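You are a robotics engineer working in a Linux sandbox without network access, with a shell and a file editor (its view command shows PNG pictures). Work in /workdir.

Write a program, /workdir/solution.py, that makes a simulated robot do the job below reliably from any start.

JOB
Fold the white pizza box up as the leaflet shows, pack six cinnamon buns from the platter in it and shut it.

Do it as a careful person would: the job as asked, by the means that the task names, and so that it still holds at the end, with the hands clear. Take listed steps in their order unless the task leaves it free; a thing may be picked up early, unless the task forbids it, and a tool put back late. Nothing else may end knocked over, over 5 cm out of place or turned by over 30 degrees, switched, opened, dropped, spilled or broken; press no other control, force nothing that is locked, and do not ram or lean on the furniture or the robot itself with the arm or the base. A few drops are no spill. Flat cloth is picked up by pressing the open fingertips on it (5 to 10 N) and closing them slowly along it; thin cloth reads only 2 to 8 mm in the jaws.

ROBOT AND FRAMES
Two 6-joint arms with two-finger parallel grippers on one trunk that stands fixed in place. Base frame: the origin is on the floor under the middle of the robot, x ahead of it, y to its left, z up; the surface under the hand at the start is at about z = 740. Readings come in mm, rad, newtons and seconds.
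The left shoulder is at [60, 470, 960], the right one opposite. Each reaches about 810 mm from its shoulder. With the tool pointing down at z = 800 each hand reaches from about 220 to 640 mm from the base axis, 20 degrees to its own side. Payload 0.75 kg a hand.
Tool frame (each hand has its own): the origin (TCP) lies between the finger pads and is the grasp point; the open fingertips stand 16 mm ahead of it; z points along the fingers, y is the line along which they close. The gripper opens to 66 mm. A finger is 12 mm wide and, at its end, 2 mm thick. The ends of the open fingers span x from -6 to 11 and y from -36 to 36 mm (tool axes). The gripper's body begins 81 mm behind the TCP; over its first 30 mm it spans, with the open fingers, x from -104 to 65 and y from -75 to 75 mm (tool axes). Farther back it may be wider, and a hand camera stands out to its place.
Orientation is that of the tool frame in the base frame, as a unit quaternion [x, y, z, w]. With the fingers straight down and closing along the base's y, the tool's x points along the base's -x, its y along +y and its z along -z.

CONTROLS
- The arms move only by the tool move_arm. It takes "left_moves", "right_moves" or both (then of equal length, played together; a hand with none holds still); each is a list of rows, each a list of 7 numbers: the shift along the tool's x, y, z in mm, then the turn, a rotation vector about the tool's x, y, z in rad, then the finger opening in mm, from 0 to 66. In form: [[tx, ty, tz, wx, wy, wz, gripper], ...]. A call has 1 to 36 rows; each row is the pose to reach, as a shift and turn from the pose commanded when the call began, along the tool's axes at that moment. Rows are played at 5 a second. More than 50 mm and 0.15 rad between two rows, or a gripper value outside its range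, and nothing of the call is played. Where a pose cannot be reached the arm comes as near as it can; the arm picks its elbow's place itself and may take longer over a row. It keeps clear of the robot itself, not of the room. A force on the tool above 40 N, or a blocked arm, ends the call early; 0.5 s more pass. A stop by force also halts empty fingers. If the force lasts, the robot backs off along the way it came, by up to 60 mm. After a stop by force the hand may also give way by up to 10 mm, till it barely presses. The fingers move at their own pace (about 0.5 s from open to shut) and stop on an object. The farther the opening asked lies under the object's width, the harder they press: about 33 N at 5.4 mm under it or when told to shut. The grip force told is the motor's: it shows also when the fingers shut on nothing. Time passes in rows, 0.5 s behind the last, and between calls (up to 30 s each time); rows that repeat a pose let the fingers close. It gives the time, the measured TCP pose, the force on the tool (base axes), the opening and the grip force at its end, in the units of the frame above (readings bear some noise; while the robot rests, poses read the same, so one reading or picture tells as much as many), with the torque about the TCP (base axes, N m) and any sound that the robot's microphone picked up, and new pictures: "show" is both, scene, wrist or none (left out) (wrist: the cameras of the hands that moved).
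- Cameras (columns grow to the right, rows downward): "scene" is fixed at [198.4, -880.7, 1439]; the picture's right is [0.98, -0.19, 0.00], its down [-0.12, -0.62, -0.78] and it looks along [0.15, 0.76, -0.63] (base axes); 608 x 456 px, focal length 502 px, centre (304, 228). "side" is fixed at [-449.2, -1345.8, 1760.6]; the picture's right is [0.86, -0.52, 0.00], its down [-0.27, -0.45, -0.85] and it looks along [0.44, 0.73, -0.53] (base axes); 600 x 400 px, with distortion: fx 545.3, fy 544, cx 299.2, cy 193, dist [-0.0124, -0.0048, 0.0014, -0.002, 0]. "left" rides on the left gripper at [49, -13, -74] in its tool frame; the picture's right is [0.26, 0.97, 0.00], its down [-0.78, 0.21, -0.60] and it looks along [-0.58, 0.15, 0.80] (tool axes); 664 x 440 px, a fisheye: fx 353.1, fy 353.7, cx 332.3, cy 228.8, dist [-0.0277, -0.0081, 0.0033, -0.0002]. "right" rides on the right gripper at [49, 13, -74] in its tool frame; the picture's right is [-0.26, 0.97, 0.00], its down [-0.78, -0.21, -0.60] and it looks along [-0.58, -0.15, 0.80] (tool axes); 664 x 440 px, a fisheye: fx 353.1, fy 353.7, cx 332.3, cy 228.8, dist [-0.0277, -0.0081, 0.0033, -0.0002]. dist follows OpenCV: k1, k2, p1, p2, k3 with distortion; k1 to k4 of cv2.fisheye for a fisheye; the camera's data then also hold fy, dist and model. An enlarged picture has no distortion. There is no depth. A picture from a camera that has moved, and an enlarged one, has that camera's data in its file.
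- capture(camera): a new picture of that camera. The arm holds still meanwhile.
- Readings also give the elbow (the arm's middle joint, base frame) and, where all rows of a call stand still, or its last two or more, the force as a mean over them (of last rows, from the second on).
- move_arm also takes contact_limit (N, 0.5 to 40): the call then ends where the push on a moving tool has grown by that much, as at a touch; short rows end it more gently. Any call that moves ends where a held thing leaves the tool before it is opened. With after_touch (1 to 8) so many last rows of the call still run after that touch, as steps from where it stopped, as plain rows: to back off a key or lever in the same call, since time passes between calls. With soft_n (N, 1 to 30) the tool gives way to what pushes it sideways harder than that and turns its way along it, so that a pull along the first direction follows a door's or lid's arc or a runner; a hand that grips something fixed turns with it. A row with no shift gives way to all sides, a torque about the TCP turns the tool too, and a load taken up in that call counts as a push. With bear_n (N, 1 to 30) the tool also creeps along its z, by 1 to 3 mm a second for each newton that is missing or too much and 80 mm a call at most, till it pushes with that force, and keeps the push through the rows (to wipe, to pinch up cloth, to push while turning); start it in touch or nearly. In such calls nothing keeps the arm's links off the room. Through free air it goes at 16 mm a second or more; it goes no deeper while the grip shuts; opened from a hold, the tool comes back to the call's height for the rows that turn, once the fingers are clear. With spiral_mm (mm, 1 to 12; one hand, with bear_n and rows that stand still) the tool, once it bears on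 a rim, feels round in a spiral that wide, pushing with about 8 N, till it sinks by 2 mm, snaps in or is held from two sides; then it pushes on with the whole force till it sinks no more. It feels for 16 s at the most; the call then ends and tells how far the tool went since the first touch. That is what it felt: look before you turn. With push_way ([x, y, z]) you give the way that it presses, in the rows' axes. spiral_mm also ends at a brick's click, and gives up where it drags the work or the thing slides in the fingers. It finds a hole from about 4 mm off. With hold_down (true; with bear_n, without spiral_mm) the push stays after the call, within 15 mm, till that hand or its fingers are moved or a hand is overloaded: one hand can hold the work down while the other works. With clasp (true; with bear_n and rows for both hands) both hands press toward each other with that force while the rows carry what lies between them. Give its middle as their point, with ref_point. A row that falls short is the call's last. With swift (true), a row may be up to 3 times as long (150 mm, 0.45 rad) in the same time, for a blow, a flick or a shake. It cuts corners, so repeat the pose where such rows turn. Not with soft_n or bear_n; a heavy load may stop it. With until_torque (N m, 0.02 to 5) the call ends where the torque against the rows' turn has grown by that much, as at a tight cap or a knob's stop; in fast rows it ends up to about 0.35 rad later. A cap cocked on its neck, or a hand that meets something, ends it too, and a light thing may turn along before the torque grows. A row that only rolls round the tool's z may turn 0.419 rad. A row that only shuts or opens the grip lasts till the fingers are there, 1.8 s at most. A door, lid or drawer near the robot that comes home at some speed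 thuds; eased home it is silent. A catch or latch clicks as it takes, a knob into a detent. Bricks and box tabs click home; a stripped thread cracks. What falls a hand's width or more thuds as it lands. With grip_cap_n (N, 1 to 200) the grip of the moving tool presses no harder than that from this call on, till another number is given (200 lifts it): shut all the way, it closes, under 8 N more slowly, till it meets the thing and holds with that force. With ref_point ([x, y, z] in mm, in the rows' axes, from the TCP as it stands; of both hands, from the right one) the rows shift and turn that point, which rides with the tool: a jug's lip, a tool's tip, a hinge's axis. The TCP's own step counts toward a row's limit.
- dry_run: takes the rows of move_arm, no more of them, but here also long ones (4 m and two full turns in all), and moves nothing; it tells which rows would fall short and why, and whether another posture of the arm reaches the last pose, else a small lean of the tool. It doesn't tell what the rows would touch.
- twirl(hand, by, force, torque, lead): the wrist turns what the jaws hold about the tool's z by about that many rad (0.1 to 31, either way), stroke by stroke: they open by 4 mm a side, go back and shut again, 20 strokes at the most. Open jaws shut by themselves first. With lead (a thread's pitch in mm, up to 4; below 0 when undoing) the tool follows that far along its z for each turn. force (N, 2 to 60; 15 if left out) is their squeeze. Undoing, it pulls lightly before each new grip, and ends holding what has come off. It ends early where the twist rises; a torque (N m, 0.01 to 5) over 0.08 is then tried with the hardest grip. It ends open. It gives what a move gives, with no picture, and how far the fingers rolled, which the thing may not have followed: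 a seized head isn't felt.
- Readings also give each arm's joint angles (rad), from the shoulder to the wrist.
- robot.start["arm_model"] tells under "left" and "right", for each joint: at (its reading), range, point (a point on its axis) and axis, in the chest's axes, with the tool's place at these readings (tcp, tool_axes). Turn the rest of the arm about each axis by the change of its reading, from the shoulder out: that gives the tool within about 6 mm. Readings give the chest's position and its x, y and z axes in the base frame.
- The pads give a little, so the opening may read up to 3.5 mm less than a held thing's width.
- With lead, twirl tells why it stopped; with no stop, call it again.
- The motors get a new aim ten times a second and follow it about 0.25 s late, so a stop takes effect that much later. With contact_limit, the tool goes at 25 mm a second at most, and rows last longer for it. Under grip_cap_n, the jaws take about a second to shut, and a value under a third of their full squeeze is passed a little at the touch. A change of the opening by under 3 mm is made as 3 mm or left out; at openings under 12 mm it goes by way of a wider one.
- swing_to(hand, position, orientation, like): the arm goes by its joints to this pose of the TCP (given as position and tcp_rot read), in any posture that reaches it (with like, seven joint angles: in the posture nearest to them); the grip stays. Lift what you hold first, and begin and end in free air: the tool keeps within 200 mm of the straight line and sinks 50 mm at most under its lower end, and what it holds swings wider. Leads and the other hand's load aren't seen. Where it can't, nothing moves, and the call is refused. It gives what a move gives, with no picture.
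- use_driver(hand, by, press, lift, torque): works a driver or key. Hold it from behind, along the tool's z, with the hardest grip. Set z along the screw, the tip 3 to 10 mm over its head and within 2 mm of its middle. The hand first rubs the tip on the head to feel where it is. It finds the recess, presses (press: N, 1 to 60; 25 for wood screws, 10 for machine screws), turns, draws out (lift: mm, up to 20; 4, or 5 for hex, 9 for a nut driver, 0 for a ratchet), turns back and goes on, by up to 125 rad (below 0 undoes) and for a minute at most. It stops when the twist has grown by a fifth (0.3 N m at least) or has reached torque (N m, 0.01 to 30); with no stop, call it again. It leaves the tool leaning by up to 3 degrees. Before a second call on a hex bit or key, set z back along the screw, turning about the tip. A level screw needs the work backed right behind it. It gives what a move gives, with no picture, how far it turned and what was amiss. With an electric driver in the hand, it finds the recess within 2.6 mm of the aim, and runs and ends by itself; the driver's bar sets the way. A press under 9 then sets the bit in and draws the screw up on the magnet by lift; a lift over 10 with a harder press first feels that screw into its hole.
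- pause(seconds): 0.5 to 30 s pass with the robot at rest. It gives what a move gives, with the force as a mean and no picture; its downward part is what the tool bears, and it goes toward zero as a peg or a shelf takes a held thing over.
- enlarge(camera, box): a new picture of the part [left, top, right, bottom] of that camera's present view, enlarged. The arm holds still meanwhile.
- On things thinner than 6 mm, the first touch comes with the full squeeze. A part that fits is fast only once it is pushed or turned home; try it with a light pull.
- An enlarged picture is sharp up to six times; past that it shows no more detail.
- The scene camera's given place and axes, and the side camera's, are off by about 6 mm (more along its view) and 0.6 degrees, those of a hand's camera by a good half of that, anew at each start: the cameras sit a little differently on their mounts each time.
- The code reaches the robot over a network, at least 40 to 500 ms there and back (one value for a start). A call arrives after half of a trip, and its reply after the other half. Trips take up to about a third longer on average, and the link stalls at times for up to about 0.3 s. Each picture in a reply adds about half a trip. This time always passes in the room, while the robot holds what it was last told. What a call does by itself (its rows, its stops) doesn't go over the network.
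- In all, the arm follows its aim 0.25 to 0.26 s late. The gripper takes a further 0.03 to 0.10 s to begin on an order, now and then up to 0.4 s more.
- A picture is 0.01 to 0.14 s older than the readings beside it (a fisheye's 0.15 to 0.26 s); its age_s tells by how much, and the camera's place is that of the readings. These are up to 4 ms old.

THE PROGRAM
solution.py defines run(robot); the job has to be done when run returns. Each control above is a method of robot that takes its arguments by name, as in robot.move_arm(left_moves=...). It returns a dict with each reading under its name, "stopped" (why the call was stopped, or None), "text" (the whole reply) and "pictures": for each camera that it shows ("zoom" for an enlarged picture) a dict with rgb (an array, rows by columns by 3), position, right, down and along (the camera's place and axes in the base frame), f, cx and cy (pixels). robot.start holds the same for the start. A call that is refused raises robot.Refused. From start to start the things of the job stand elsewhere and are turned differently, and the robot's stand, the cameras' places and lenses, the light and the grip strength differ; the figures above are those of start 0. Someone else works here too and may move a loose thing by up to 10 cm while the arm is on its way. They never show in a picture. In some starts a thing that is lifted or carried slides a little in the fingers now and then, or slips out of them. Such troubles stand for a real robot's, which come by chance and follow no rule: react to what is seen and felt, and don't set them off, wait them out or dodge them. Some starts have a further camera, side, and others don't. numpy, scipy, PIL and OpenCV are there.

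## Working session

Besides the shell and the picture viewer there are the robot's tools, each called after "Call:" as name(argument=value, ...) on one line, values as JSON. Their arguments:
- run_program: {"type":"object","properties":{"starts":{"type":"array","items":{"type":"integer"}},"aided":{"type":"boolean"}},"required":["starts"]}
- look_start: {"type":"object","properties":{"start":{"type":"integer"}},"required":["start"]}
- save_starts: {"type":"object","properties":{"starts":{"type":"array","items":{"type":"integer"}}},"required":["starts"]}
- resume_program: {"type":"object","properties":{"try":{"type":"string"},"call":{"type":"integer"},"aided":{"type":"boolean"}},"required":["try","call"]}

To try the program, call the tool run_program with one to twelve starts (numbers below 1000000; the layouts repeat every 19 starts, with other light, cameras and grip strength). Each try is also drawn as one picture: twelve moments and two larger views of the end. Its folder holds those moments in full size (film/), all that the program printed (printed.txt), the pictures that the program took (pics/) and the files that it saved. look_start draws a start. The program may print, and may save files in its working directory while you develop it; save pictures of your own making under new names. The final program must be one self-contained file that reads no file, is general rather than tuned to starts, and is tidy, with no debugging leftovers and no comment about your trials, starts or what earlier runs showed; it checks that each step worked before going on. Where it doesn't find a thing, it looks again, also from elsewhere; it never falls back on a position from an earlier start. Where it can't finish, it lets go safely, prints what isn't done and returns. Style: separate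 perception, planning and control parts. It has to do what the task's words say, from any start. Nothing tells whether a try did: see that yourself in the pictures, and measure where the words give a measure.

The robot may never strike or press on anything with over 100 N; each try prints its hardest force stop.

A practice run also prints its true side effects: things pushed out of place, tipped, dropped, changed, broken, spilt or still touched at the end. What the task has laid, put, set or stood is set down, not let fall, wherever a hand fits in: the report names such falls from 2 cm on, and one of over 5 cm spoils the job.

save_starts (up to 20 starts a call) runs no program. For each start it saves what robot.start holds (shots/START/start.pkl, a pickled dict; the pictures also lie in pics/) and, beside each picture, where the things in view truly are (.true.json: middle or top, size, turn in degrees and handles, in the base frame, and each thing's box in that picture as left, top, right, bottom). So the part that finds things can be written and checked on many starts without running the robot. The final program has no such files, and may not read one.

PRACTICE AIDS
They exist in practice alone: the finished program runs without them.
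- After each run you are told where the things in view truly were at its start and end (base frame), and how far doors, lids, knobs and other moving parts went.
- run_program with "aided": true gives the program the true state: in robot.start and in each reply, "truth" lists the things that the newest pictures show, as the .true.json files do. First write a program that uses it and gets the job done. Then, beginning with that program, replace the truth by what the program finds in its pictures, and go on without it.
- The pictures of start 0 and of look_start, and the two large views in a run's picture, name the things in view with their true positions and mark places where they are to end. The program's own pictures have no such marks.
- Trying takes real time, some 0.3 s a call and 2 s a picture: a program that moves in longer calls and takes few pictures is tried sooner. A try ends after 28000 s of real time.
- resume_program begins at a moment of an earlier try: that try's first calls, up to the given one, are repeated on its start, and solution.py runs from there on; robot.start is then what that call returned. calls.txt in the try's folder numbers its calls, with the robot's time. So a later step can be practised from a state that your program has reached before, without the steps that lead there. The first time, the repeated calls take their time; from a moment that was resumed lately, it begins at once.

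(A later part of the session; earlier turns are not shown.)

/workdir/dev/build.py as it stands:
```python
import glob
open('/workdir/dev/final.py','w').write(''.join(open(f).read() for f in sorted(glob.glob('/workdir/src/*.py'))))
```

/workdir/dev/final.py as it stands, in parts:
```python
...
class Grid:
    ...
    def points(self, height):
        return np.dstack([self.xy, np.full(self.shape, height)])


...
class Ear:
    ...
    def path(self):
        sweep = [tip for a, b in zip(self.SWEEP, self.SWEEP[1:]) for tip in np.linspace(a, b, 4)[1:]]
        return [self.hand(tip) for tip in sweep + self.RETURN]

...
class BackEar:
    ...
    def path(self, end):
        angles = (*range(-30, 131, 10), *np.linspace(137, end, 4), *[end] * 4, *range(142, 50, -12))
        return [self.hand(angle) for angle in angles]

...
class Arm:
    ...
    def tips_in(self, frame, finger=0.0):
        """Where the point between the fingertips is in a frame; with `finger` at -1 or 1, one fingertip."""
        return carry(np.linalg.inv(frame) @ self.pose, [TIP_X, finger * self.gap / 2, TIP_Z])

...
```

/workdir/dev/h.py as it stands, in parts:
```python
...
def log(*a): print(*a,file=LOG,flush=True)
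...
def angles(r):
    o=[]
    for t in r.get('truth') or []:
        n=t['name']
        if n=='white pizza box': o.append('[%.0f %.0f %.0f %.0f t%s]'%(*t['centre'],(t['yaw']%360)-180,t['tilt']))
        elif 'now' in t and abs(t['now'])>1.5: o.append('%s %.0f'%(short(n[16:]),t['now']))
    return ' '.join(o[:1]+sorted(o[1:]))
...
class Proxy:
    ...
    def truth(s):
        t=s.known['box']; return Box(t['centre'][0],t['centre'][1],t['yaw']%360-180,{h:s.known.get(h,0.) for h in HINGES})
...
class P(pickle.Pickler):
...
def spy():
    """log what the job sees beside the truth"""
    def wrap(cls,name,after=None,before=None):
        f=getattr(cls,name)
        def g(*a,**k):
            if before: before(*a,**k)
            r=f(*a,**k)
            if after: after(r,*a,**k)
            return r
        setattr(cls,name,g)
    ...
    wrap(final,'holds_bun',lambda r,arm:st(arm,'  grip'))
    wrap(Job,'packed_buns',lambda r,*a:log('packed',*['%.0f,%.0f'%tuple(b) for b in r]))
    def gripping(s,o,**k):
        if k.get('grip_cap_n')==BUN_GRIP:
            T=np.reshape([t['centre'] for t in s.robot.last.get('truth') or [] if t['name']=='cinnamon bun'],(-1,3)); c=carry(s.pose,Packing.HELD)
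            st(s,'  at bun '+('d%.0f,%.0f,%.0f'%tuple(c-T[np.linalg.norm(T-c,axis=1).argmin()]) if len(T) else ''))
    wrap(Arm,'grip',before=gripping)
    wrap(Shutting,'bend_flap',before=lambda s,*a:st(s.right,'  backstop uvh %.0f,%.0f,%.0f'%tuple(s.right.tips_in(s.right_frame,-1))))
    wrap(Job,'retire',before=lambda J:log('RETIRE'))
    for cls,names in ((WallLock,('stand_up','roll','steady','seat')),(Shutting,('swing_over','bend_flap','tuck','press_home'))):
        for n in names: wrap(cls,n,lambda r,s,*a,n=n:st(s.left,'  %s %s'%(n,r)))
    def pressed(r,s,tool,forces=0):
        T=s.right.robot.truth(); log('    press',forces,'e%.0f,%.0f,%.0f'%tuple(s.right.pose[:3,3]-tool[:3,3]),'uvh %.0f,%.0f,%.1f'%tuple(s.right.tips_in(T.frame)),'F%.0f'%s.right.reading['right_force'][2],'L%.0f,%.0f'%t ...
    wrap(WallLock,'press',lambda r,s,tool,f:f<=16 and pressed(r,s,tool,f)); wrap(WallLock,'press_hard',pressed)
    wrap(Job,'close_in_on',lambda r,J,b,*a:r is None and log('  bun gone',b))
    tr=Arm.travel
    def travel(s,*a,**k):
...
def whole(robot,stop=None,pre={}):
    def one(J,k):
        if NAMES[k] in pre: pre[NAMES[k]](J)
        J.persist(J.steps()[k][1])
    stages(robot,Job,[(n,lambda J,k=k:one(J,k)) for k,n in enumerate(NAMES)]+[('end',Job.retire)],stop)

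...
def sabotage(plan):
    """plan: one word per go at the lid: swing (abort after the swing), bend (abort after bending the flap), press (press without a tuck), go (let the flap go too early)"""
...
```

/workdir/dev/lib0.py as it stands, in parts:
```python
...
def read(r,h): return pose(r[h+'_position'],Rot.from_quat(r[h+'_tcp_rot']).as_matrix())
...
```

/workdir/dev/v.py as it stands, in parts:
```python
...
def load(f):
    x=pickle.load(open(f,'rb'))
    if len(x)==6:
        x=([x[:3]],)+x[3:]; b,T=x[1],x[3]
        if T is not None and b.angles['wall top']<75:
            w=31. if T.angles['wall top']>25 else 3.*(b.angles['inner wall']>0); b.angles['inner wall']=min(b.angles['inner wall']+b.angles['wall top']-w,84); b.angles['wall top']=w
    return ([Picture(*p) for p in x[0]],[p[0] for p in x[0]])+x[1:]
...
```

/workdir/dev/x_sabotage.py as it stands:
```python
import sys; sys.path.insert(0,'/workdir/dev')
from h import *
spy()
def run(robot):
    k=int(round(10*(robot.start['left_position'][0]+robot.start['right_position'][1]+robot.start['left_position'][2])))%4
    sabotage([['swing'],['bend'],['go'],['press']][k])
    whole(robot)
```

```bash
cd /workdir && cat src/d_control.py
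```

```text
# ======================================================================================
# Control
# ======================================================================================

class Stopped(Exception):
    """A move ended before its last row."""


class Arm:
    """Moves one hand to true poses, allowing for joint offsets, sag and friction."""

    SAG = np.array([0, 2.75, 3.1, 12, 9, 0]) / 1000             # rad per N m of the arm's own weight
    FRICTION = np.array([4.2, 0.5, 0, 3, 2, 6]) / 1000          # rad
    LOAD_FRICTION = np.array([0, 1.75, 2.5, 0, 0, 0]) / 1000    # rad per N m
    STIFFNESS = np.array([130, 215, 210, 80, 130, 30.0])        # N m per rad
    FREE_TRIM = 0.02                                            # rad
    LOAD_TRIM = np.array([50, 40, 28, 25, 25, 20]) / 1000       # rad; about 15 N at the fingertips

    other, carrying, pressing, clicks = None, False, False, 0

    def __init__(self, robot, side):
        self.robot, self.side, self.kinematics = robot, side, Kinematics(side)
        self.reading, self.opening, self.way = robot.start, OPEN, np.zeros(6)
        self.given_mount = np.linalg.inv(self.read_pose) @ given_place(robot.start["pictures"][side])
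        self.set_calibration(np.zeros(6), self.given_mount)
        self.rest_here()

    def set_calibration(self, offsets, mount):
        self.offsets, self.mount = offsets, mount

    @property
    def read_pose(self):
        return pose(self.reading[f"{self.side}_position"],
                    Rotation.from_quat(self.reading[f"{self.side}_tcp_rot"]).as_matrix())

    @property
    def joints(self):
        return self.kinematics.inverse(self.read_pose)

    @property
    def pose(self):
        return self.kinematics.forward(self.joints + self.offsets)

    @property
    def goal(self):
        return self.kinematics.forward(self.aim + self.offsets)

    @property
    def gap(self):
        return self.reading[f"{self.side}_finger_gap"]

    def rest_here(self):
        """Take the present pose as the goal, and reckon the command that holds the free arm there."""
        self.aim, self.trim, self.unsure = self.joints, np.zeros(6), True
        self.command = self.command_for(self.pose, np.zeros(3))

    def joints_for(self, target):
        """The readings at a true pose. Where that is just out of reach, the hand leans about its fingertips."""
        tips = carry(target, [TIP_X, 0, TIP_Z])
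        axis = unit(np.cross(target[:3, 2], tips - self.kinematics.shoulder))
        for lean in np.linspace(0, 0.1, 21):
            joints = self.kinematics.inverse(from_twist(np.r_[tips, lean * axis]) @ pose(-tips) @ target) - self.offsets
            if joints[2] > Kinematics.STRETCHED:
                break
        return joints

    def misreading(self, target):
        """The step from a true pose to the one that is commanded for it."""
        joints = self.kinematics.inverse(target)
        commanded = joints - self.offsets - self.SAG * self.kinematics.gravity(joints)
        return np.linalg.inv(self.kinematics.forward(joints)) @ self.kinematics.forward(commanded)

    def command_for(self, target, push):
        """The pose to command so that the hand comes to a true pose and pushes there."""
        joints = self.joints_for(target)
        moved, self.pressing = abs(joints - self.aim) > 0.0006, bool(np.any(push))
        self.way, self.aim = np.where(moved, np.sign(joints - self.aim), self.way), np.where(moved, joints, self.aim)
        tool, axes, points = self.kinematics.chain(joints)
        torque = np.cross(axes, (carry(tool, [0, 0, TIP_Z]) - points) / 1000) @ push
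        weight = self.kinematics.gravity(joints)
        friction = (self.FRICTION + self.LOAD_FRICTION * abs(weight - torque)) * self.way
        return self.kinematics.forward(joints - self.SAG * weight + friction + torque / self.STIFFNESS + self.trim)

    def note(self, reading):
        """Take in a reply, and tell why its call ended early. After a stop the robot holds both hands where they are."""
        self.reading, self.clicks = reading, self.clicks + len(re.findall(r"heard:.*click", reading["text"]))
        why = reading["stopped"] or next((key for key in reading if "out of reach" in key), None)
        if why:
            self.aim = self.joints
            self.hold_still()
        if reading["stopped"]:
            self.other.reading = reading
            self.other.hold_still()
        return why

    def hold_still(self):
        self.way, self.unsure = np.zeros(6), True
        self.command = self.kinematics.forward(self.joints - self.SAG * self.kinematics.gravity(self.joints))

    def call(self, rows, **options):
        return self.note(self.robot.move_arm(**{f"{self.side}_moves": np.array(rows, float).tolist()}, **options))

    def press_again(self, command):
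        for _ in range(3):
            rows = [[*twist_between(self.command, step), self.opening] for step in self.rows_between(self.command, command)]
            self.command = command
            if "left the tool" not in (self.call(rows) or ""):
                return

    def send(self, rows, **options):
        """Play rows and tell how many are done. Card that slides from between the fingers is no reason to stop."""
        others_command = self.other.command
        why = self.call(rows, **options)
        if not why:
            return len(rows)
        if self.reading["stopped"] and self.other.pressing and f"({self.other.side} hand): the force" not in why:
            self.other.press_again(others_command)
        if self.carrying or "left the tool" not in why:
            raise Stopped(why)
        row = re.search(r"row (\d+)", why)
        return max(1, int(row[1]) - 1 if row else len(rows) - 1)

    def rows_between(self, start, end):
        """Commands that lead from one to another in steps that a row allows and the joints can follow."""
        swing = abs(self.kinematics.inverse(end) - self.kinematics.inverse(start)).max()
        turn = np.linalg.norm(twist_between(start, end)[3:])
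        return poses_between(start, end, 48, np.clip(turn * 0.3 / max(swing, 1e-6), 0.02, 0.145))

    def play(self, poses, grips=None, push=(0, 0, 0), **options):
        """Go through true poses, one to a row, pushing with the given force."""
        grips = np.clip(np.broadcast_to(self.opening if grips is None else grips, len(poses)), 0, OPEN)
        steps = [(self.command_for(target, force), grip)
                 for target, grip, force in zip(poses, grips, np.broadcast_to(push, (len(poses), 3)))]
        while steps:
            starts = [self.command] + [command for command, _ in steps]
            steps = [(step, grip) for start, (command, grip) in zip(starts, steps)
                     for step in self.rows_between(start, command)]
            rows = [[*twist_between(self.command, step), grip] for step, grip in steps[:36]]
            self.command, self.opening = steps[len(rows) - 1]
            steps = steps[self.send(rows, **options):]
        self.aim = self.joints_for(poses[-1])

    def move(self, target, grip=None, step=30, turn=0.1, **options):
        self.play(poses_between(self.goal, target, step, turn) + [target], grip, **options)

    def travel(self, target, grip=None, step=44, **options):
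        """A long move through free air: the TCP goes straight, while the joints pick the way to turn.

        What the hand misses by at the end is partly friction, and partly an error in the reckoned command.
        """
        start, joints, self.trim = self.goal, self.joints_for(target), np.zeros(6)
        path = [self.kinematics.forward(self.aim + share * (joints - self.aim) + self.offsets)
                for share in np.linspace(0, 1, 21)]
        turn = sum(np.linalg.norm(twist_between(a, b)[3:]) for a, b in zip(path, path[1:]))
        count = int(max(np.linalg.norm(target[:3, 3] - start[:3, 3]) / step, turn / 0.13)) + 1
        poses = [pose(start[:3, 3] + share * (target[:3, 3] - start[:3, 3]),
                      self.kinematics.forward(self.aim + share * (joints - self.aim) + self.offsets)[:3, :3])
                 for share in np.arange(1, count + 1) / count]
        self.play(poses + [target], grip, **options)
        error = twist_between(self.goal, self.pose) * (0.9 if self.unsure else 0.3)
        self.command, self.unsure = self.command @ from_twist(error), False
        if np.linalg.norm(error[:3]) > 5:
            self.move(target)

    def grip(self, opening, **options):
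        self.opening = opening
        self.send([[0, 0, 0, 0, 0, 0, opening]], **options)

    def wait(self, seconds):
        self.send([[0, 0, 0, 0, 0, 0, self.opening]] * int(5 * seconds))

    def tips_in(self, frame, finger=0.0):
        """Where the point between the fingertips is in a frame; with `finger` at -1 or 1, one fingertip."""
        return carry(np.linalg.inv(frame) @ self.pose, [TIP_X, finger * self.gap / 2, TIP_Z])

    def error(self):
        twist = twist_between(self.goal, self.pose)
        return max(np.linalg.norm(twist[:3]), 140 * np.linalg.norm(twist[3:]))

    def settle(self, tolerance=0.8, limit=0.006, tries=3):
        """Trim the command until the hand is where it should be."""
        for _ in range(tries):
            if self.error() < tolerance:
                return
            error = self.aim - self.joints
            error[abs(error) < 0.0008] = 0
            self.trim = np.clip(self.trim + error * np.where(np.sign(error) == self.way, 0.9, 0.5), -limit, limit)
            self.way = np.where(error != 0, np.sign(error), self.way)
            self.play([self.goal] * 2)

    def follow(self, poses, grips, tolerance=3):
        """Go through poses against a load that yields, pushing harder where the hand lags."""
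        for target, grip in zip(poses, grips):
            self.play([target], grip)
            self.settle(tolerance, self.LOAD_TRIM, 2)

    def capture(self):
        """A picture of the hand's camera, and the joint readings that go with it."""
        data = self.robot.capture(camera=self.side)["pictures"][self.side]
        return data, self.kinematics.inverse(given_place(data) @ np.linalg.inv(self.given_mount))

    def picture(self, data=None, joints=None):
        if data is None:
            data, joints = self.capture()
        tool = self.kinematics.forward(joints + self.offsets)
        return Picture(data, tool @ self.mount, finger_hulls(tool, self.gap))


PRESS = (0, 0, -20)


def touch_down(arm, tool, opening, tolerance=0.8, **options):
    """Come down from above to a pose on the card and press there."""
    arm.move(raised(tool, 4), opening, step=28, **options)
    arm.settle(tolerance)
    arm.play([raised(tool, 1.5), tool, tool, tool], push=[(0, 0, 0)] * 2 + [PRESS] * 2)
    if arm.pose[2, 3] > tool[2, 3] + 3.5:
        raise Stopped("the fingers came down on something else")


def lift_clear(arm, height=CLEAR):
    """Raise the hand straight up until its fingertips are clear of the box."""
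    for _ in range(3):
        with contextlib.suppress(Stopped):
            arm.move(raised(arm.goal, max(0, TABLE + height + TIP_Z - arm.goal[2, 3])), step=36)
        if arm.error() > 14:
            arm.rest_here()
        if arm.pose[2, 3] > TABLE + min(height, 200):
            return
    raise Stopped(f"the {arm.side} hand can't rise")


def drag(arm, frame, shift):
    """Slide the box over the table under the pressing fingertips."""
    start, lag = frame @ DRAG, 7
    arm.travel(raised(start, CLEAR), OPEN)
    arm.move(start)
    arm.play([start] * 2, push=(0, 0, -12))
    arm.move(pose([*(shift + lag * unit(shift)), 0]) @ start, step=10, push=(0, 0, -12))


def slide_by_side(arm, side, frame, goal):
    """Take a standing side between the fingers and slide the box to another place."""
    arm.travel(raised(frame @ handle(side), CLEAR - 24), 56)
    arm.move(frame @ handle(side))
    arm.grip(0, grip_cap_n=18)
    try:
        arm.move(goal @ handle(side), step=14, turn=0.05)
    finally:
        arm.grip(56)


def square_side(arm, side, frame):
    """Stand a side upright between the fingers; its crease's friction then keeps most of that."""
    arm.travel(raised(frame @ handle(side), CLEAR - 24), 56)
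    arm.move(frame @ handle(side))
    arm.grip(0, grip_cap_n=12)
    arm.grip(44)


class Pinch:
    """One go at a crease: the hand rocks about the fingertip that presses beside it, and the other lifts the flap."""

    def __init__(self, arm, frame, crease, box):
        self.arm, self.frame, self.crease = arm, frame, crease
        self.angle, self.overhang = crease.angle(box), crease.overhang(box)
        self.flat, self.folds_over = self.angle < 14, self.angle > 50 and crease.overfold is not None
        if self.folds_over:
            self.inset = min(crease.length - 5, 61 - self.overhang)
        else:
            self.inset = min(crease.insets[not self.flat], 62 - self.overhang)
        self.tilt = -np.degrees(2.7 / (self.inset + crease.length)) if self.flat else -2.0
        self.gap, self.lean = min(OPEN, self.inset + self.overhang + 6), crease.side_lean(arm, frame, self.inset)

    def hand(self, tilt, gap):
        return self.frame @ self.crease.hand(self.inset, tilt, gap, 0, self.lean)

    def rock(self, *stages, squeeze=None, push=PRESS, **options):
        """Each stage is (tilt, gap, most degrees to a row). The fingers answer sooner than the arm, so they wait a row."""
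        rows = [(self.tilt, self.gap)]
        for tilt, gap, pace in stages:
            count = int(np.ceil(max(1, abs(tilt - rows[-1][0]) / pace, abs(gap - rows[-1][1]) / 5)))
            rows += list(np.linspace(rows[-1], (tilt, gap), count + 1)[1:])
        self.tilt, self.gap = rows[-1]
        grips = [gap for _, gap in rows] if squeeze is None else squeeze
        self.arm.play([self.hand(*row) for row in rows[1:] + rows[-1:]], grips, push, **options)

    def raise_flap(self):
        span = self.inset + self.overhang
        squeeze = span - 24 if self.flat else 0
        self.rock((self.tilt, span + 0.5, 1), grip_cap_n=12 if self.flat else 8)
        if self.flat:
            self.arm.grip(squeeze)
            gap = self.arm.gap
            if gap > squeeze + 6:
                self.rock((1, gap, 0.7), (6, gap, 1.2), (16, gap, 2), squeeze=squeeze)
        else:
            self.rock((self.tilt, span - 2.5, 1), (self.tilt, span - 2.5, 1), squeeze=squeeze)
            self.rock((16, self.arm.gap, 3), squeeze=squeeze)
        for tilt in (28, 41, min(self.crease.tilt, 54 - abs(self.lean) / 4 if self.angle < 28 else 48)):
            if self.arm.gap < (max(self.gap - 8, squeeze + 4) if squeeze else 5):
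                return
            self.rock((tilt, self.arm.gap, 3), squeeze=squeeze)

    def fold_over(self):
        slope, tilt = 180 - self.crease.overfold, 42
        gap = (self.inset * sin(slope) + CARD / 2) / sin(slope + tilt)
        self.rock((20, min(self.gap, self.inset + 12), 6), (tilt, gap, 6), grip_cap_n=25)
        if self.crease.pressed and self.inset > 38:
            lift = np.array([2, 5, 8, 8, 8, 4, 0])
            poses = [self.frame @ self.crease.hand(self.inset - k * cos(tilt), tilt, gap - k, k * 0.3, self.lean) for k in lift]
            self.arm.play(poses, gap - lift, np.outer(1 + lift / 11, PRESS))

    def let_go(self):
        self.tilt, self.gap = self.crease.tilt_of(np.linalg.inv(self.frame) @ self.arm.pose), self.arm.gap
        self.rock((max(self.tilt - 8, -1.5), min(OPEN, self.gap + 6), 6), (-1.5, OPEN, 7), push=(0, 0, -15))

    def run(self):
        touch_down(self.arm, self.hand(self.tilt, self.gap), self.gap)
        with contextlib.suppress(Stopped):
            self.fold_over() if self.folds_over else self.raise_flap()
        self.let_go()


def sweep_ear(arm, frame, ear):
    start, opening = ear.hand(ear.SWEEP[0])
    arm.travel(raised(frame @ start, CLEAR), opening, grip_cap_n=25)
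    touch_down(arm, frame @ start, opening, 1.5)
    poses, openings = zip(*ear.path())
    arm.play([frame @ tool for tool in poses], openings, PRESS)


def hold_down(arm, tool, opening=0):
    """Press the fingertips on the card, and stay so."""
    arm.travel(raised(tool, CLEAR), opening, grip_cap_n=20)
    arm.move(tool)
    arm.play([tool] * 2, push=PRESS)


def hold_front_wall(arm, frame):
    """Lay the closed fingers across the front wall and press it down, and stay so."""
    arm.travel(raised(frame @ ON_RIDGE, 45), 0, grip_cap_n=20)
    arm.move(frame @ ON_RIDGE, step=15)
    arm.play([frame @ ON_RIDGE] * 2, push=PRESS)


def sweep_back_ear(arm, frame, ear, end):
    start = frame @ ear.hand(-35)
    arm.travel(raised(start, CLEAR - ear.HEIGHT), 0, grip_cap_n=20)
    arm.move(start)
    arm.play([frame @ tool for tool in ear.path(end)])


class WallLock:
    """Both hands stand the front wall up, roll the inner wall down over the ears and press its tabs into their slots."""

    def __init__(self, left, right, frame):
        self.left, self.right, self.frame = left, right, frame
        self.middle, self.most_force = RollOver.MIDDLE, 30

    def follow(self, path):
        self.left.follow([self.frame @ tool for tool, _ in path], [opening for _, opening in path])

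    def stand_up(self, wall):
        """The left hand raises the wall and then bears on its inner part, which holds the box as well."""
        start = self.frame @ RollOver.approach(wall)
        self.left.travel(raised(start, CLEAR), OPEN, grip_cap_n=25)
        self.left.move(start)
        self.left.settle(1.5)
        self.follow(RollOver.raising(wall))
        tool, opening = RollOver.clamp()
        self.left.play([self.frame @ tool] * 6, opening, [(0, -2, -8)] * 3 + [(0, -4, -20)] * 3)

    def square_sides(self):
        """The inner wall passes the ears' corners only if the sides stand upright."""
        lift_clear(self.right)
        for sign in (1, -1):
            tool, opening = RollOver.squaring(sign)
            self.right.travel(raised(self.frame @ tool, CLEAR - 24), 56)
            self.right.move(self.frame @ tool)
            self.right.settle(1.5)
            self.right.grip(opening, grip_cap_n=12)
            self.right.grip(44)
            lift_clear(self.right)
        hold_down(self.right, self.frame @ RollOver.HOLD, 10)

    def roll(self):
        """True if the inner wall has come to lie against the ears. Each go that is stopped eases the next."""
        self.left.play([self.left.pose] * 2, self.left.gap, (0, -2, -6))
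        for _ in range(3):
            self.left.trim = np.zeros(6)
            with contextlib.suppress(Stopped):
                self.follow(RollOver.rolling())
                self.left.grip(0)
                if self.left.gap < 15:
                    return True
        return False

    def astride(self, height, lean=0.0):
        return self.frame @ RollOver.astride(self.middle, height, lean)

    def steady(self):
        """The left hand holds the doubled wall lightly and presses its fingertips on the base."""
        self.left.trim = np.zeros(6)
        self.left.grip(13)
        self.left.move(self.astride(10), step=8)
        self.left.settle(1.5, self.left.LOAD_TRIM)
        self.left.play([self.astride(5)] * 3, 13, (0, 0, -16))
        self.left.grip(0, grip_cap_n=5)
        self.middle = self.left.tips_in(self.frame)[1]

    def press(self, ridge, force):
        self.right.play([raised(ridge, -force / 8)] * 3, 0, (0, 0, -force))

    def press_hard(self, ridge):
        """Press until the force reads just short of the robot's limit."""
        force = 16
        while force < self.most_force and (missing := 36 - self.right.reading["right_force"][2]) > 2:
            force = min(force + min(missing / 2, 4), self.most_force)
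            try:
                self.press(ridge, force)
            except Stopped:
                self.most_force, force = force - 2, force - 8

    def is_on(self, ridge):
        """Fingertips that miss the ridge sink too low."""
        return abs(self.right.pose[2, 3] - ridge[2, 3] - 1) < 6

    def click_home(self, ridge):
        """The left hand squeezes the tabs over the slots and lets them go while the right one presses."""
        left, clicks = self.left, self.left.clicks + self.right.clicks
        left.trim = np.zeros(6)
        left.play([self.astride(5)] * 3 + [self.astride(14, 2)] * 3, 15)
        for squeeze in (9, 12, 16, 16):
            with contextlib.suppress(Stopped):
                self.press(ridge, 16)
                left.grip(0, grip_cap_n=squeeze)
                self.press_hard(ridge)
                left.grip(15)
                left.wait(1)
            if left.clicks + self.right.clicks > clicks:
                return True
            if not self.is_on(ridge):
                break
        self.steady()
        return False

    def seat(self, ridge):
        """Press the tabs into their slots. True at a click. The right hand comes and goes clear of the left one."""
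        right, aside = self.right, pose([0, -90, 50]) @ ridge
        right.travel(aside, 0, grip_cap_n=20)
        try:
            right.travel(raised(ridge, 20))
            right.move(raised(ridge, 6))
            right.settle(1)
            self.press(ridge, 14)
            return self.is_on(ridge) and self.click_home(ridge)
        finally:
            right.move(raised(ridge, 20))
            right.move(aside)

    def let_go(self):
        """The left hand ends wide open, so that a wall that springs back doesn't cling to it."""
        self.left.trim = np.zeros(6)
        self.left.grip(OPEN)


def raise_lid(arm, frame, box):
    """Carry the lid up by its flap until the back wall stands, and back to where it will rest."""
    flap, first = box.angles["lid flap"], Lid.slope(box)
    start = frame @ Lid.by_flap(first, flap)
    before = start @ pose([0, 0, -45])
    arm.travel(raised(before, 60), 30)
    arm.move(before)
    arm.settle(1.5)
    arm.move(start)
    arm.grip(0, grip_cap_n=10)
    try:
        if arm.gap > 1.3:
            arm.play([frame @ Lid.by_flap(slope, flap) for slope in (*np.arange(first + 5, 98, 5), *range(100, 44, -7))])
    finally:
        arm.grip(36)
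        arm.move(arm.goal @ pose([0, 0, -50]))


class Shutting:
    """The right hand swings the lid over and stays behind the box. The left one takes the corner of lid and flap
    between its fingers, leads the flap down inside the front wall and presses the lid home."""

    LINE, LEAN = 72.5, 42.0         # the v at which the front finger goes down, and the hand's lean on the way
    WIDE, SNUG = 44.0, 31.0

    def __init__(self, left, right, left_frame, right_frame):
        self.left, self.right, self.left_frame, self.right_frame = left, right, left_frame, right_frame

    def lead(self, points, gaps, leans=LEAN, push=(0, 0, 0), finger=1):
        """Lead the left hand's front fingertip, or with `finger` at -1 its rear one, through points."""
        self.left.play([self.left_frame @ Lid.hand(points[k], lean, finger * gap / 2)
                        for k, gap, lean in np.broadcast(range(len(points)), gaps, leans)], gaps, push)

    def height(self, finger):
        return self.left.tips_in(self.left_frame, finger)[2]

    def backstop(self):
        return self.right.tips_in(self.right_frame, -1)[1]

    def get_behind(self, path):
        poses, openings = zip(*path)
        before = self.right_frame @ poses[0] @ pose([0, 0, -90])
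        self.right.travel(raised(before, 60), openings[0], grip_cap_n=20)
        self.right.move(before)
        self.right.move(self.right_frame @ poses[0])
        self.right.play([self.right_frame @ tool for tool in poses], openings)
        self.right.settle(1.5, Arm.FREE_TRIM, 2)

    def swing_over(self, path):
        """While the left hand holds the box, the right one at last feels its way forward until the back wall is upright."""
        hold_front_wall(self.left, self.left_frame)
        self.get_behind(path)
        self.right.play([self.right.goal] * 4, push=(0, 4, 0))
        self.right.play([pose([0, self.right.pose[1, 3] - self.right.goal[1, 3], 0]) @ self.right.goal] * 2)
        self.left.move(raised(self.left_frame @ ON_RIDGE, 8))
        self.lead([(90, 70), (118, 85), (120, 125), (118, 175)], 0, (55, 50, 46, self.LEAN))

    def bend_flap(self, lid, flap):
        """Returns the height at which the front fingertip has come to the line."""
        above, path = Lid.on_flap(lid, 10), Lid.bending(lid, flap)
        self.lead([(112, 178), (100, 178), above + (12, 22), above, above], self.WIDE)
        self.left.settle(1.5)
        self.lead(path, self.WIDE, push=np.outer(np.linspace(0, 1, len(path)), (0, -2, -2)))
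        return path[-1][1]

    def tuck(self, box):
        """True if the flap has gone down inside the front wall. The line moves back as the backstop gives."""
        path, lid = Lid.swing(box)
        if Lid.slope(box) < 125:
            self.swing_over(path)
        else:
            self.get_behind(path)
            self.left.travel(self.left_frame @ Lid.hand((118, 175), self.LEAN), 0, grip_cap_n=20)
        backstop = self.backstop()
        top = self.bend_flap(lid, box.angles["lid flap"])
        self.lead([(self.LINE, min(height, top)) for height in (118, 111, 105, 100)], self.WIDE, push=(0, -5, -1))
        for inward in (0, 3, 6):
            for heights in ((96, 92, 87, 82), (76, 70, 66, 66)):
                line = self.LINE - inward + np.clip(self.backstop() - backstop, -8, 2)
                self.lead([(line, min(height, top)) for height in heights], self.SNUG, push=(0, -5, -1))
            if self.height(1) < 71:
                self.let_flap_go(line)
                return True
        self.lead([(line, 90), (85, 100), (110, 110), (135, 110)], self.WIDE)
        return False

    def let_flap_go(self, line):
        """As the hand stands up, its rear finger takes the lid farther down. Then the front one passes over the wall."""
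        self.lead([(line + ahead, 66) for ahead in (0.5, 1, 1.5, 2, 2)], self.SNUG, (37, 31, 25, 20, 20), (0, -3, -1))
        self.lead([(line - 27, 77)] * 4, (38, 44, 51, 58), 20, (0, 0, -1), -1)

    def press_home(self):
        """A lid that doesn't follow the finger stands on its flap, and is not forced."""
        self.lead([(48, height) for height in (77, 77, 72, 67)], 58, 20, (0, 0, -2), -1)
        if self.height(-1) > 79:
            return
        self.lead([(50, 64), (50, 62)], 58, 20, (0, 0, -2), -1)
        self.right.move(self.right.goal @ pose([0, 0, -40]))
        lift_clear(self.right, 170)
        for force in (2, 5, 8, 12):
            self.lead([(50, 59), (50, 57.5), (50, 57.5)], 58, 20, (0, 0, -force), -1)
            if self.height(-1) < 58.5:
                break
        self.left.move(raised(self.left.goal, 12), step=4)


BUN_GRIP = 3.0


def holds_bun(arm):
    return 1.4 * BUN_RADIUS < arm.gap < 2.2 * BUN_RADIUS


def move_bun(arm, source, target):
    """Carry a bun between two tool poses, over the walls. If the way is barred, it goes back."""
    def over(tool):
        return raised(tool, TABLE + 104 - tool[2, 3])

    def set_down(tool):
        arm.travel(over(tool), step=36)
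        arm.move(raised(tool, 30), step=25)
        if arm.error() > 16 and arm.pose[2, 3] > arm.goal[2, 3] - 6:
            raise Stopped("something is in the bun's way")
        arm.settle(1.2, Arm.FREE_TRIM)
        arm.move(raised(tool, 1), step=10)

    arm.move(source @ pose([0, 0, -40]), OPEN)
    arm.settle(1.2, Arm.FREE_TRIM, 5)
    arm.move(source, step=15)
    if arm.pose[2, 3] > source[2, 3] + 6:
        raise Stopped("the fingers are not down beside the bun")
    arm.settle(2, Arm.FREE_TRIM, 1)
    arm.grip(0, grip_cap_n=BUN_GRIP)
    arm.carrying = True
    try:
        arm.move(over(source), step=20)
        if holds_bun(arm):
            set_down(target)
    except Stopped:
        if holds_bun(arm):
            arm.move(over(arm.goal), step=20)
            set_down(source)
    finally:
        arm.carrying = False
        arm.grip(min(OPEN, max(arm.gap + 6, 2 * BUN_RADIUS + 4)))
```

```bash
cd /workdir && sed -n '/^class Lid/,$p' src/c_planning.py
```

```text
class Lid:
    """The right hand's ways of raising the back wall and shutting the lid, while the left one holds the front wall.

    Points are (v, height) in the box frame. A hand with a positive lean lies toward the front.
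    """

    SHUT = {"back wall": 88.0, "lid": 93.0, "lid flap": 86.0, "left lid wing": 89.0, "right lid wing": 89.0}
    RAISED = {"back wall": 35.0, "lid": 3.0}
    OPEN_STATES = [{"back wall": wall, "lid": lid, "lid flap": flap}       # in which a failed go may leave it
                   for wall, lid, flap in ((4, 8, 60), (44, 4, 46), (46, 28, 46), (48, 52, 58), (66, 55, 60),
                                           (85, 69, 62), (87, 82, 90))]
    OVER = 58.0         # the lid's angle at which its flap is bent in

    @staticmethod
    def slope(box):
        """How steeply the lid's far edge is seen from the foot of the back wall."""
        return box.angles["back wall"] + 0.75 * box.angles["lid"]

    @staticmethod
    def point(wall, lid, along, inside=0.0):
        """The point so far along the lid from its crease, and so far to its inner side."""
        slope = wall + lid
        return np.array([-HALF_DEPTH + (LID_HINGE + HALF_DEPTH) * cos(wall) - along * cos(slope) + inside * sin(slope),
                         CARD / 2 - (LID_HINGE + HALF_DEPTH) * sin(wall) + along * sin(slope) + inside * cos(slope)])

    @staticmethod
    def hand(point, lean, finger=0.0):
        return tool_pose(np.eye(4), [0, *point], rot_x(-lean) @ DOWN, finger)

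    @classmethod
    def by_flap(cls, slope, rest):
        """The flap, which rests at an angle of its own, between the fingers, with the lid at this slope."""
        wall, lid, flap = min(slope, 90), max(slope - 90, 0), np.interp(slope, (0, 100), (rest + 10, 35))
        return cls.hand(cls.point(wall, lid, LID_DEPTH + 22 * cos(flap), 22 * sin(flap)), slope + flap - 90)

    @classmethod
    def from_behind(cls, slope):
        """Tool pose and opening with the front finger on the lid; at last the other one stands behind the back wall."""
        wall, lid = min(slope, 90), max(slope - 90, 0)
        tip = cls.point(wall, lid, np.interp(lid, (0, 45, 52, 58), (138, 50, 50, 55)), -CARD / 2)
        lean = np.interp(lid, (0, 58, 80), (-50, -40, -22))
        backstop = (tip[0] + HALF_DEPTH + CARD / 2) / cos(lean)
        gap = np.interp(lid, (52, 58), (OPEN, min(OPEN, backstop)))
        return cls.hand(tip, lean, gap / 2), gap

    @classmethod
    def astride_crease(cls, wall, lid, along):
        """Tool pose and opening with the front finger on the lid, and the other one where it stops the upright wall."""
        lean = np.interp(along, (12, 50), (-52, -40))
        gap = (cls.point(90, lid, along, -CARD / 2)[0] + HALF_DEPTH + CARD / 2) / cos(lean)
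        return cls.hand(cls.point(wall, lid, along, -CARD / 2), lean, gap / 2), gap

    @classmethod
    def swing(cls, box):
        """The right hand's way to bring the lid over, and the lid's angle after it.

        A lid that has kept a bend would only bend on under the finger, so that one is pushed close to its crease.
        """
        wall, lid = box.angles["back wall"], box.angles["lid"]
        if lid < 15:
            return [cls.from_behind(slope) for slope in (*np.arange(cls.slope(box) - 8, 148, 5), 148, 148)], cls.OVER
        over = np.clip(wall + lid - 90, cls.OVER, 70)
        return ([cls.astride_crease(angle, lid + 6 * (lid < cls.OVER), 12) for angle in (*np.arange(wall - 10, 88, 6), 90)]
                + [cls.astride_crease(90, over, along) for along in (20, 28, 36, 43, 50, 50)]), over

    @classmethod
    def on_flap(cls, lid, flap):
        """The point of the flap's outer face on which the left hand pushes."""
        return cls.point(90, lid, LID_DEPTH + 26 * cos(flap) + CARD / 2 * sin(flap), 26 * sin(flap) - CARD / 2 * cos(flap))

    @classmethod
    def bending(cls, lid, flap):
        """The left hand's way onto the flap, and on with it until it points inside the front wall."""
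        met, over = (lid, flap + 4), max(lid, cls.OVER)
        stages = [*np.linspace((lid, 22), met, 4), *np.linspace(met, (over, 70 + 2.4 * (over - cls.OVER)), 5)[1:]]
        return [cls.on_flap(*stage) for stage in stages]

    @classmethod
    def key_poses(cls, left, right):
        return ([(left, tool) for tool in (ON_RIDGE, cls.hand((120, 175), 42), cls.hand((73, 48), 22))]
                + [(right, tool) for tool in (cls.by_flap(0, 40), cls.by_flap(100, 40), cls.from_behind(148)[0])])


class Packing:
    """Where the buns go, and how the left hand holds them: leaning, for reach, with its camera on the lower side."""

    SLOTS = np.array([(58, -38), (-58, -38), (0, -38), (58, 22), (-58, 22), (0, 22)], float)
    LIMITS = np.array([(-64, -52), (64, 42)], float)        # of a bun's middle, so that the lid's flaps pass it
    HELD = np.array([TIP_X, 0, 9])
    FINGERS = np.array([(x + widening * up, s * (BUN_RADIUS + 3.7 + 0.46 * up), TIP_Z - up) for up in range(0, 65, 4)
                        for x, widening in ((8.8, 0.19), (3.8, 0), (-1.3, -0.35)) for s in (-1, 1)])
    BODY = np.array([(x, y, -68) for x in (35, 63) for y in (-27, 1)] + [(65, y, -81) for y in (-40, 0, 40)]
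                    + [(x, y, -81) for x in (-20, 20) for y in (-75, 75)] + [(-104, y, -81) for y in (-30, 30)])

    @classmethod
    def hand(cls, point, yaw, lean, tilt=0.0):
        """Tool pose that holds a bun with the middle of its underside at a point."""
        rotation = rot_z(yaw) @ rot_y(tilt) @ rot_x(-lean) @ rot_z(-90) @ DOWN
        return pose(np.add(point, [0, 0, BUN_HEIGHT / 2]) - rotation @ cls.HELD, rotation)

    @classmethod
    def ease(cls, arm, tool):
        return min(arm.kinematics.ease(tool), carry(tool, cls.BODY)[:, 0].min() - Room.STAND_TOP)

    @staticmethod
    def off_buns(points, buns, floor):
        """The least distance of the points from the buns."""
        beside = np.linalg.norm(points[:, None, :2] - buns, axis=-1) - BUN_RADIUS
        return np.maximum(beside, points[:, 2:] - floor - BUN_HEIGHT).min(initial=np.inf)

    @classmethod
    def grasp(cls, arm, point, others, leans=(24, 30, 36, 42)):
        """The yaw and lean at which to take a bun on the table or the platter, or to set it down there."""
        toward = arm.kinematics.shoulder - point

        def score(option):
            tool = cls.hand(point, *option)
            ease = min(cls.ease(arm, tool @ pose([0, 0, -back])) for back in (0, 110))
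            return min(ease, 8) + min(cls.off_buns(carry(tool, cls.FINGERS), others, point[2]), 12) - option[1] / 6

        yaws = np.degrees(np.arctan2(-toward[0], toward[1])) + np.array([0, -15, 15, -30, 30, -45, 45, -60, -75])
        return max(itertools.product(yaws, leans), key=score)

    @staticmethod
    def first_bun(arm, buns):
        """The nearest bun goes first: the hand leans over its place to take the others."""
        return buns[np.linalg.norm(buns - arm.kinematics.shoulder, axis=1).argmin()]

    @classmethod
    def next_place(cls, arm, frame, packed, held_at):
        """Tool pose that sets a bun, held at this lean, in the next free place between the packed ones (u, v)."""
        def room(place):
            return np.linalg.norm(packed - place, axis=1).min(initial=np.inf) - 2 * BUN_RADIUS

        slot = max(cls.SLOTS, key=lambda place: min(room(place), -15))
        places = np.clip(slot + Grid((-20, 21), (-20, 21), 4).xy.reshape(-1, 2), *cls.LIMITS)
        places = sorted(places, key=lambda place: np.linalg.norm(place - slot) - 3 * min(room(place), 6))[:5]

        def score(option):
            place, yaw, lean, tilt = option
            tool = cls.hand([*place, CARD], yaw, lean, tilt)
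            u, v, height = (points := carry(tool, np.vstack([cls.FINGERS, cls.BODY]))).T
            off_walls = np.maximum(np.min([100 - abs(u), 78 - v, v + 81], 0), height - 57).min()
            return (min(off_walls, 4) + min(cls.off_buns(points, packed, CARD), 2) + 2 * min(room(place), 5)
                    + 2 * min(cls.ease(arm, frame @ tool), 3) - 0.4 * np.linalg.norm(place - slot)
                    - 0.2 * np.hypot(lean - held_at, tilt))

        options = itertools.product(places, range(-30, 46, 15), range(16, 41, 4), (-8, -4, 0, 4, 8))
        place, yaw, lean, tilt = max(options, key=score)
        return frame @ cls.hand([*place, CARD + BUN_RADIUS * sin(np.hypot(lean - held_at, tilt))], yaw, lean, tilt)

    @classmethod
    def key_poses(cls):
        return [cls.hand([*cls.SLOTS[0], CARD], 25, 32), cls.hand([*cls.SLOTS[1], CARD], -10, 30, 6)]

    @staticmethod
    def free_spot(platter, buns):
        """The spot on the platter that lies farthest from its buns."""
        half = PLATTER / 2 - BUN_RADIUS - 15
        spots = carry(platter, Grid(*[(-h, h + 1) for h in half], 5).points(PLATTER_TOP - TABLE).reshape(-1, 3))
        return max(spots, key=lambda spot: np.linalg.norm(buns - spot[:2], axis=1).min(initial=np.inf))


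def handle(side):
    """Tool pose, in the box frame, that holds a standing side between the fingers."""
    return tool_pose(np.eye(4), [HALF_WIDTH if side == "left side" else -HALF_WIDTH, 0, 24], ACROSS)


ON_RIDGE = tool_pose(np.eye(4), [0, 66, 57], rot_x(-56) @ DOWN)     # the closed fingers lie across the front wall
DRAG = tool_pose(np.eye(4), [0, -40, CARD], ACROSS)


class Room:
    """Tells how much space the box and the hands have at any place on the table."""

    STAND_FOOT, STAND_TOP = 125.0, 182.0        # the robot's stand ends at these x
    HAND = np.array([(x, y, -81) for x in (-104, -20, 65) for y in (-75, 0, 75)]
                    + [(x, y, -200) for x in (-40, 40) for y in (-40, 40)] + [(4, -45, 0), (4, 45, 0)])

    def __init__(self, standing, platter):
        self.standing, self.to_standing = standing, self.distances(standing)
        self.set_platter(platter)

    def set_platter(self, platter):
        self.platter, self.to_anything = platter, self.distances(self.standing | platter_holds(platter, WORK_AREA.xy))

    @staticmethod
    def distances(mask):
        outside, inside = (cv2.distanceTransform(np.uint8(m), cv2.DIST_L2, 5) for m in (~mask, mask))
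        return np.minimum(outside - inside, 100) * WORK_AREA.step

    def margins(self, places, box, hands):
        """The least clearance of the card and of the (arm, pose in the box frame) pairs at each (x, y, yaw)."""
        places = np.atleast_2d(places)

        def placed(points):
            flat = (points[:, 0] + 1j * points[:, 1]) * np.exp(1j * np.radians(places[:, 2:]))
            return np.stack([flat.real + places[:, :1], flat.imag + places[:, 1:2]], -1)

        def clearance(points, distances, edge):
            xy = placed(points)
            cells = np.clip(np.round(WORK_AREA.cells(xy)).astype(int), 0, np.subtract(distances.shape[::-1], 1))
            return np.minimum(distances[cells[..., 1], cells[..., 0]], xy[..., 0] - edge).min(1, initial=np.inf)

        outline = cv2.convexHull(np.float32(box.moved(0, 0, 0).corners()[:, :2]))[:, 0]
        outline = np.concatenate([np.linspace(a, b, int(np.linalg.norm(b - a) / 40) + 1, endpoint=False)
                                  for a, b in zip(outline, np.roll(outline, -1, 0))])
        margins = [clearance(outline, self.to_anything, self.STAND_FOOT)]
        for arm, tool in hands:
            points, wrist = carry(tool, self.HAND), carry(tool, [[0, 0, -Kinematics.HAND]])
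            reach = np.linalg.norm(placed(wrist)[:, 0] - arm.kinematics.shoulder[:2], axis=1)
            commanded = carry(tool @ arm.misreading(box.frame @ tool), self.HAND[:9])
            margins += [clearance(points[points[:, 2] < 45], self.to_anything, self.STAND_FOOT),
                        clearance(points, self.to_standing, 0), placed(commanded)[..., 0].min(1) - self.STAND_TOP,
                        Kinematics.REACH - np.hypot(reach, TABLE + wrist[0, 2] - arm.kinematics.shoulder[2])]
        return np.min(margins, 0)

    def margin(self, box, hands):
        return self.margins([box.x, box.y, box.yaw], box, hands)[0]

    def best_place(self, box, hands, mover, may_turn, later=()):
        """The roomiest place for the hands' work, and if possible for later work, that the mover can slide the box to."""
        here = np.array([box.x, box.y, box.yaw])
        yaws = np.r_[box.yaw, np.arange(-16, 17, 4)] if may_turn else [box.yaw]
        places = np.array(list(itertools.product(np.arange(300, 521, 6), np.arange(-300, -20, 6), yaws)), float)
        tightest = np.min([self.margins(here + share * (places - here), box, [mover])
                           for share in (0.15, 0.35, 0.6, 0.8, 1)], 0)
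        places = np.vstack([here, places[tightest > min(2, self.margin(box, [mover]) - 2)]])
        margins = self.margins(places, box, hands)
        scores = (np.minimum(margins, 12) + np.minimum(margins, 28) + 0.6 * np.clip(self.margins(places, box, later), -10, 20)
                  - 0.02 * np.linalg.norm((places - here)[:, :2], axis=1) - 0.04 * abs(places[:, 1] + 200)
                  - 0.7 * abs(places[:, 2]))
        return box.moved(*places[scores.argmax()]), scores.max()
```

```bash
cd /workdir && python3 - <<'E'
import re
s=open('dev/h.py').read()
if 'def led(' not in s:
    s=s.replace("""    wrap(Job,'retire',""","""    def led(r,s,points,*a,**k):
        T=s.left.robot.truth(); f=lambda A,k:'%.0f,%.0f'%tuple(A.tips_in(T.frame,k)[1:])
        log('    lead',s.left.robot.n,'to %.0f,%.0f'%tuple(points[-1]),'L',f(s.left,1),f(s.left,-1),'R',f(s.right,1),f(s.right,-1),'F%.0f,%.0f'%tuple(s.left.reading['left_force'][1:]),'y%.0f yaw%.0f'%(T.y,T.yaw),'bw %.0f l %.0f lf %.0f'%tuple(T.angles[n] for n in ('back wall','lid','lid flap')),'t%s'%s.left.robot.known['box']['tilt'])
    wrap(Shutting,'lead',led)
    wrap(Job,'retire',""")
    open('dev/h.py','w').write(s)
open('dev/x_sabotage.py','w').write('''import sys; sys.path.insert(0,'/workdir/dev')
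from h import *
spy()
def run(robot):
    k=int(round(10*(robot.start['left_position'][0]+robot.start['right_position'][1]+robot.start['left_position'][2])))%4
    same=lambda n:all(np.allclose(pickle.load(open('/workdir/shots/%d/start.pkl'%n,'rb'))[q],robot.start[q],atol=.15) for q in ('left_position','right_position'))
    if robot.start['t']<.5 and any(same(n) for n in (203,205,206,207,211)): sabotage([['swing'],['bend'],['go'],['press']][k])
    else: sabotage([])
    whole(robot)
''')
E
python3 dev/build.py; cmp dev/final.py dev/final_108.py; cp dev/x_sabotage.py solution.py; cd /tmp && python3 -c "
import sys; sys.path.insert(0,'/workdir'); import solution; print('ok')"; nproc; df -h /workdir | tail -1
```

```text
ok
2
/dev/vda        252G  9.6G   72G  12% /
```

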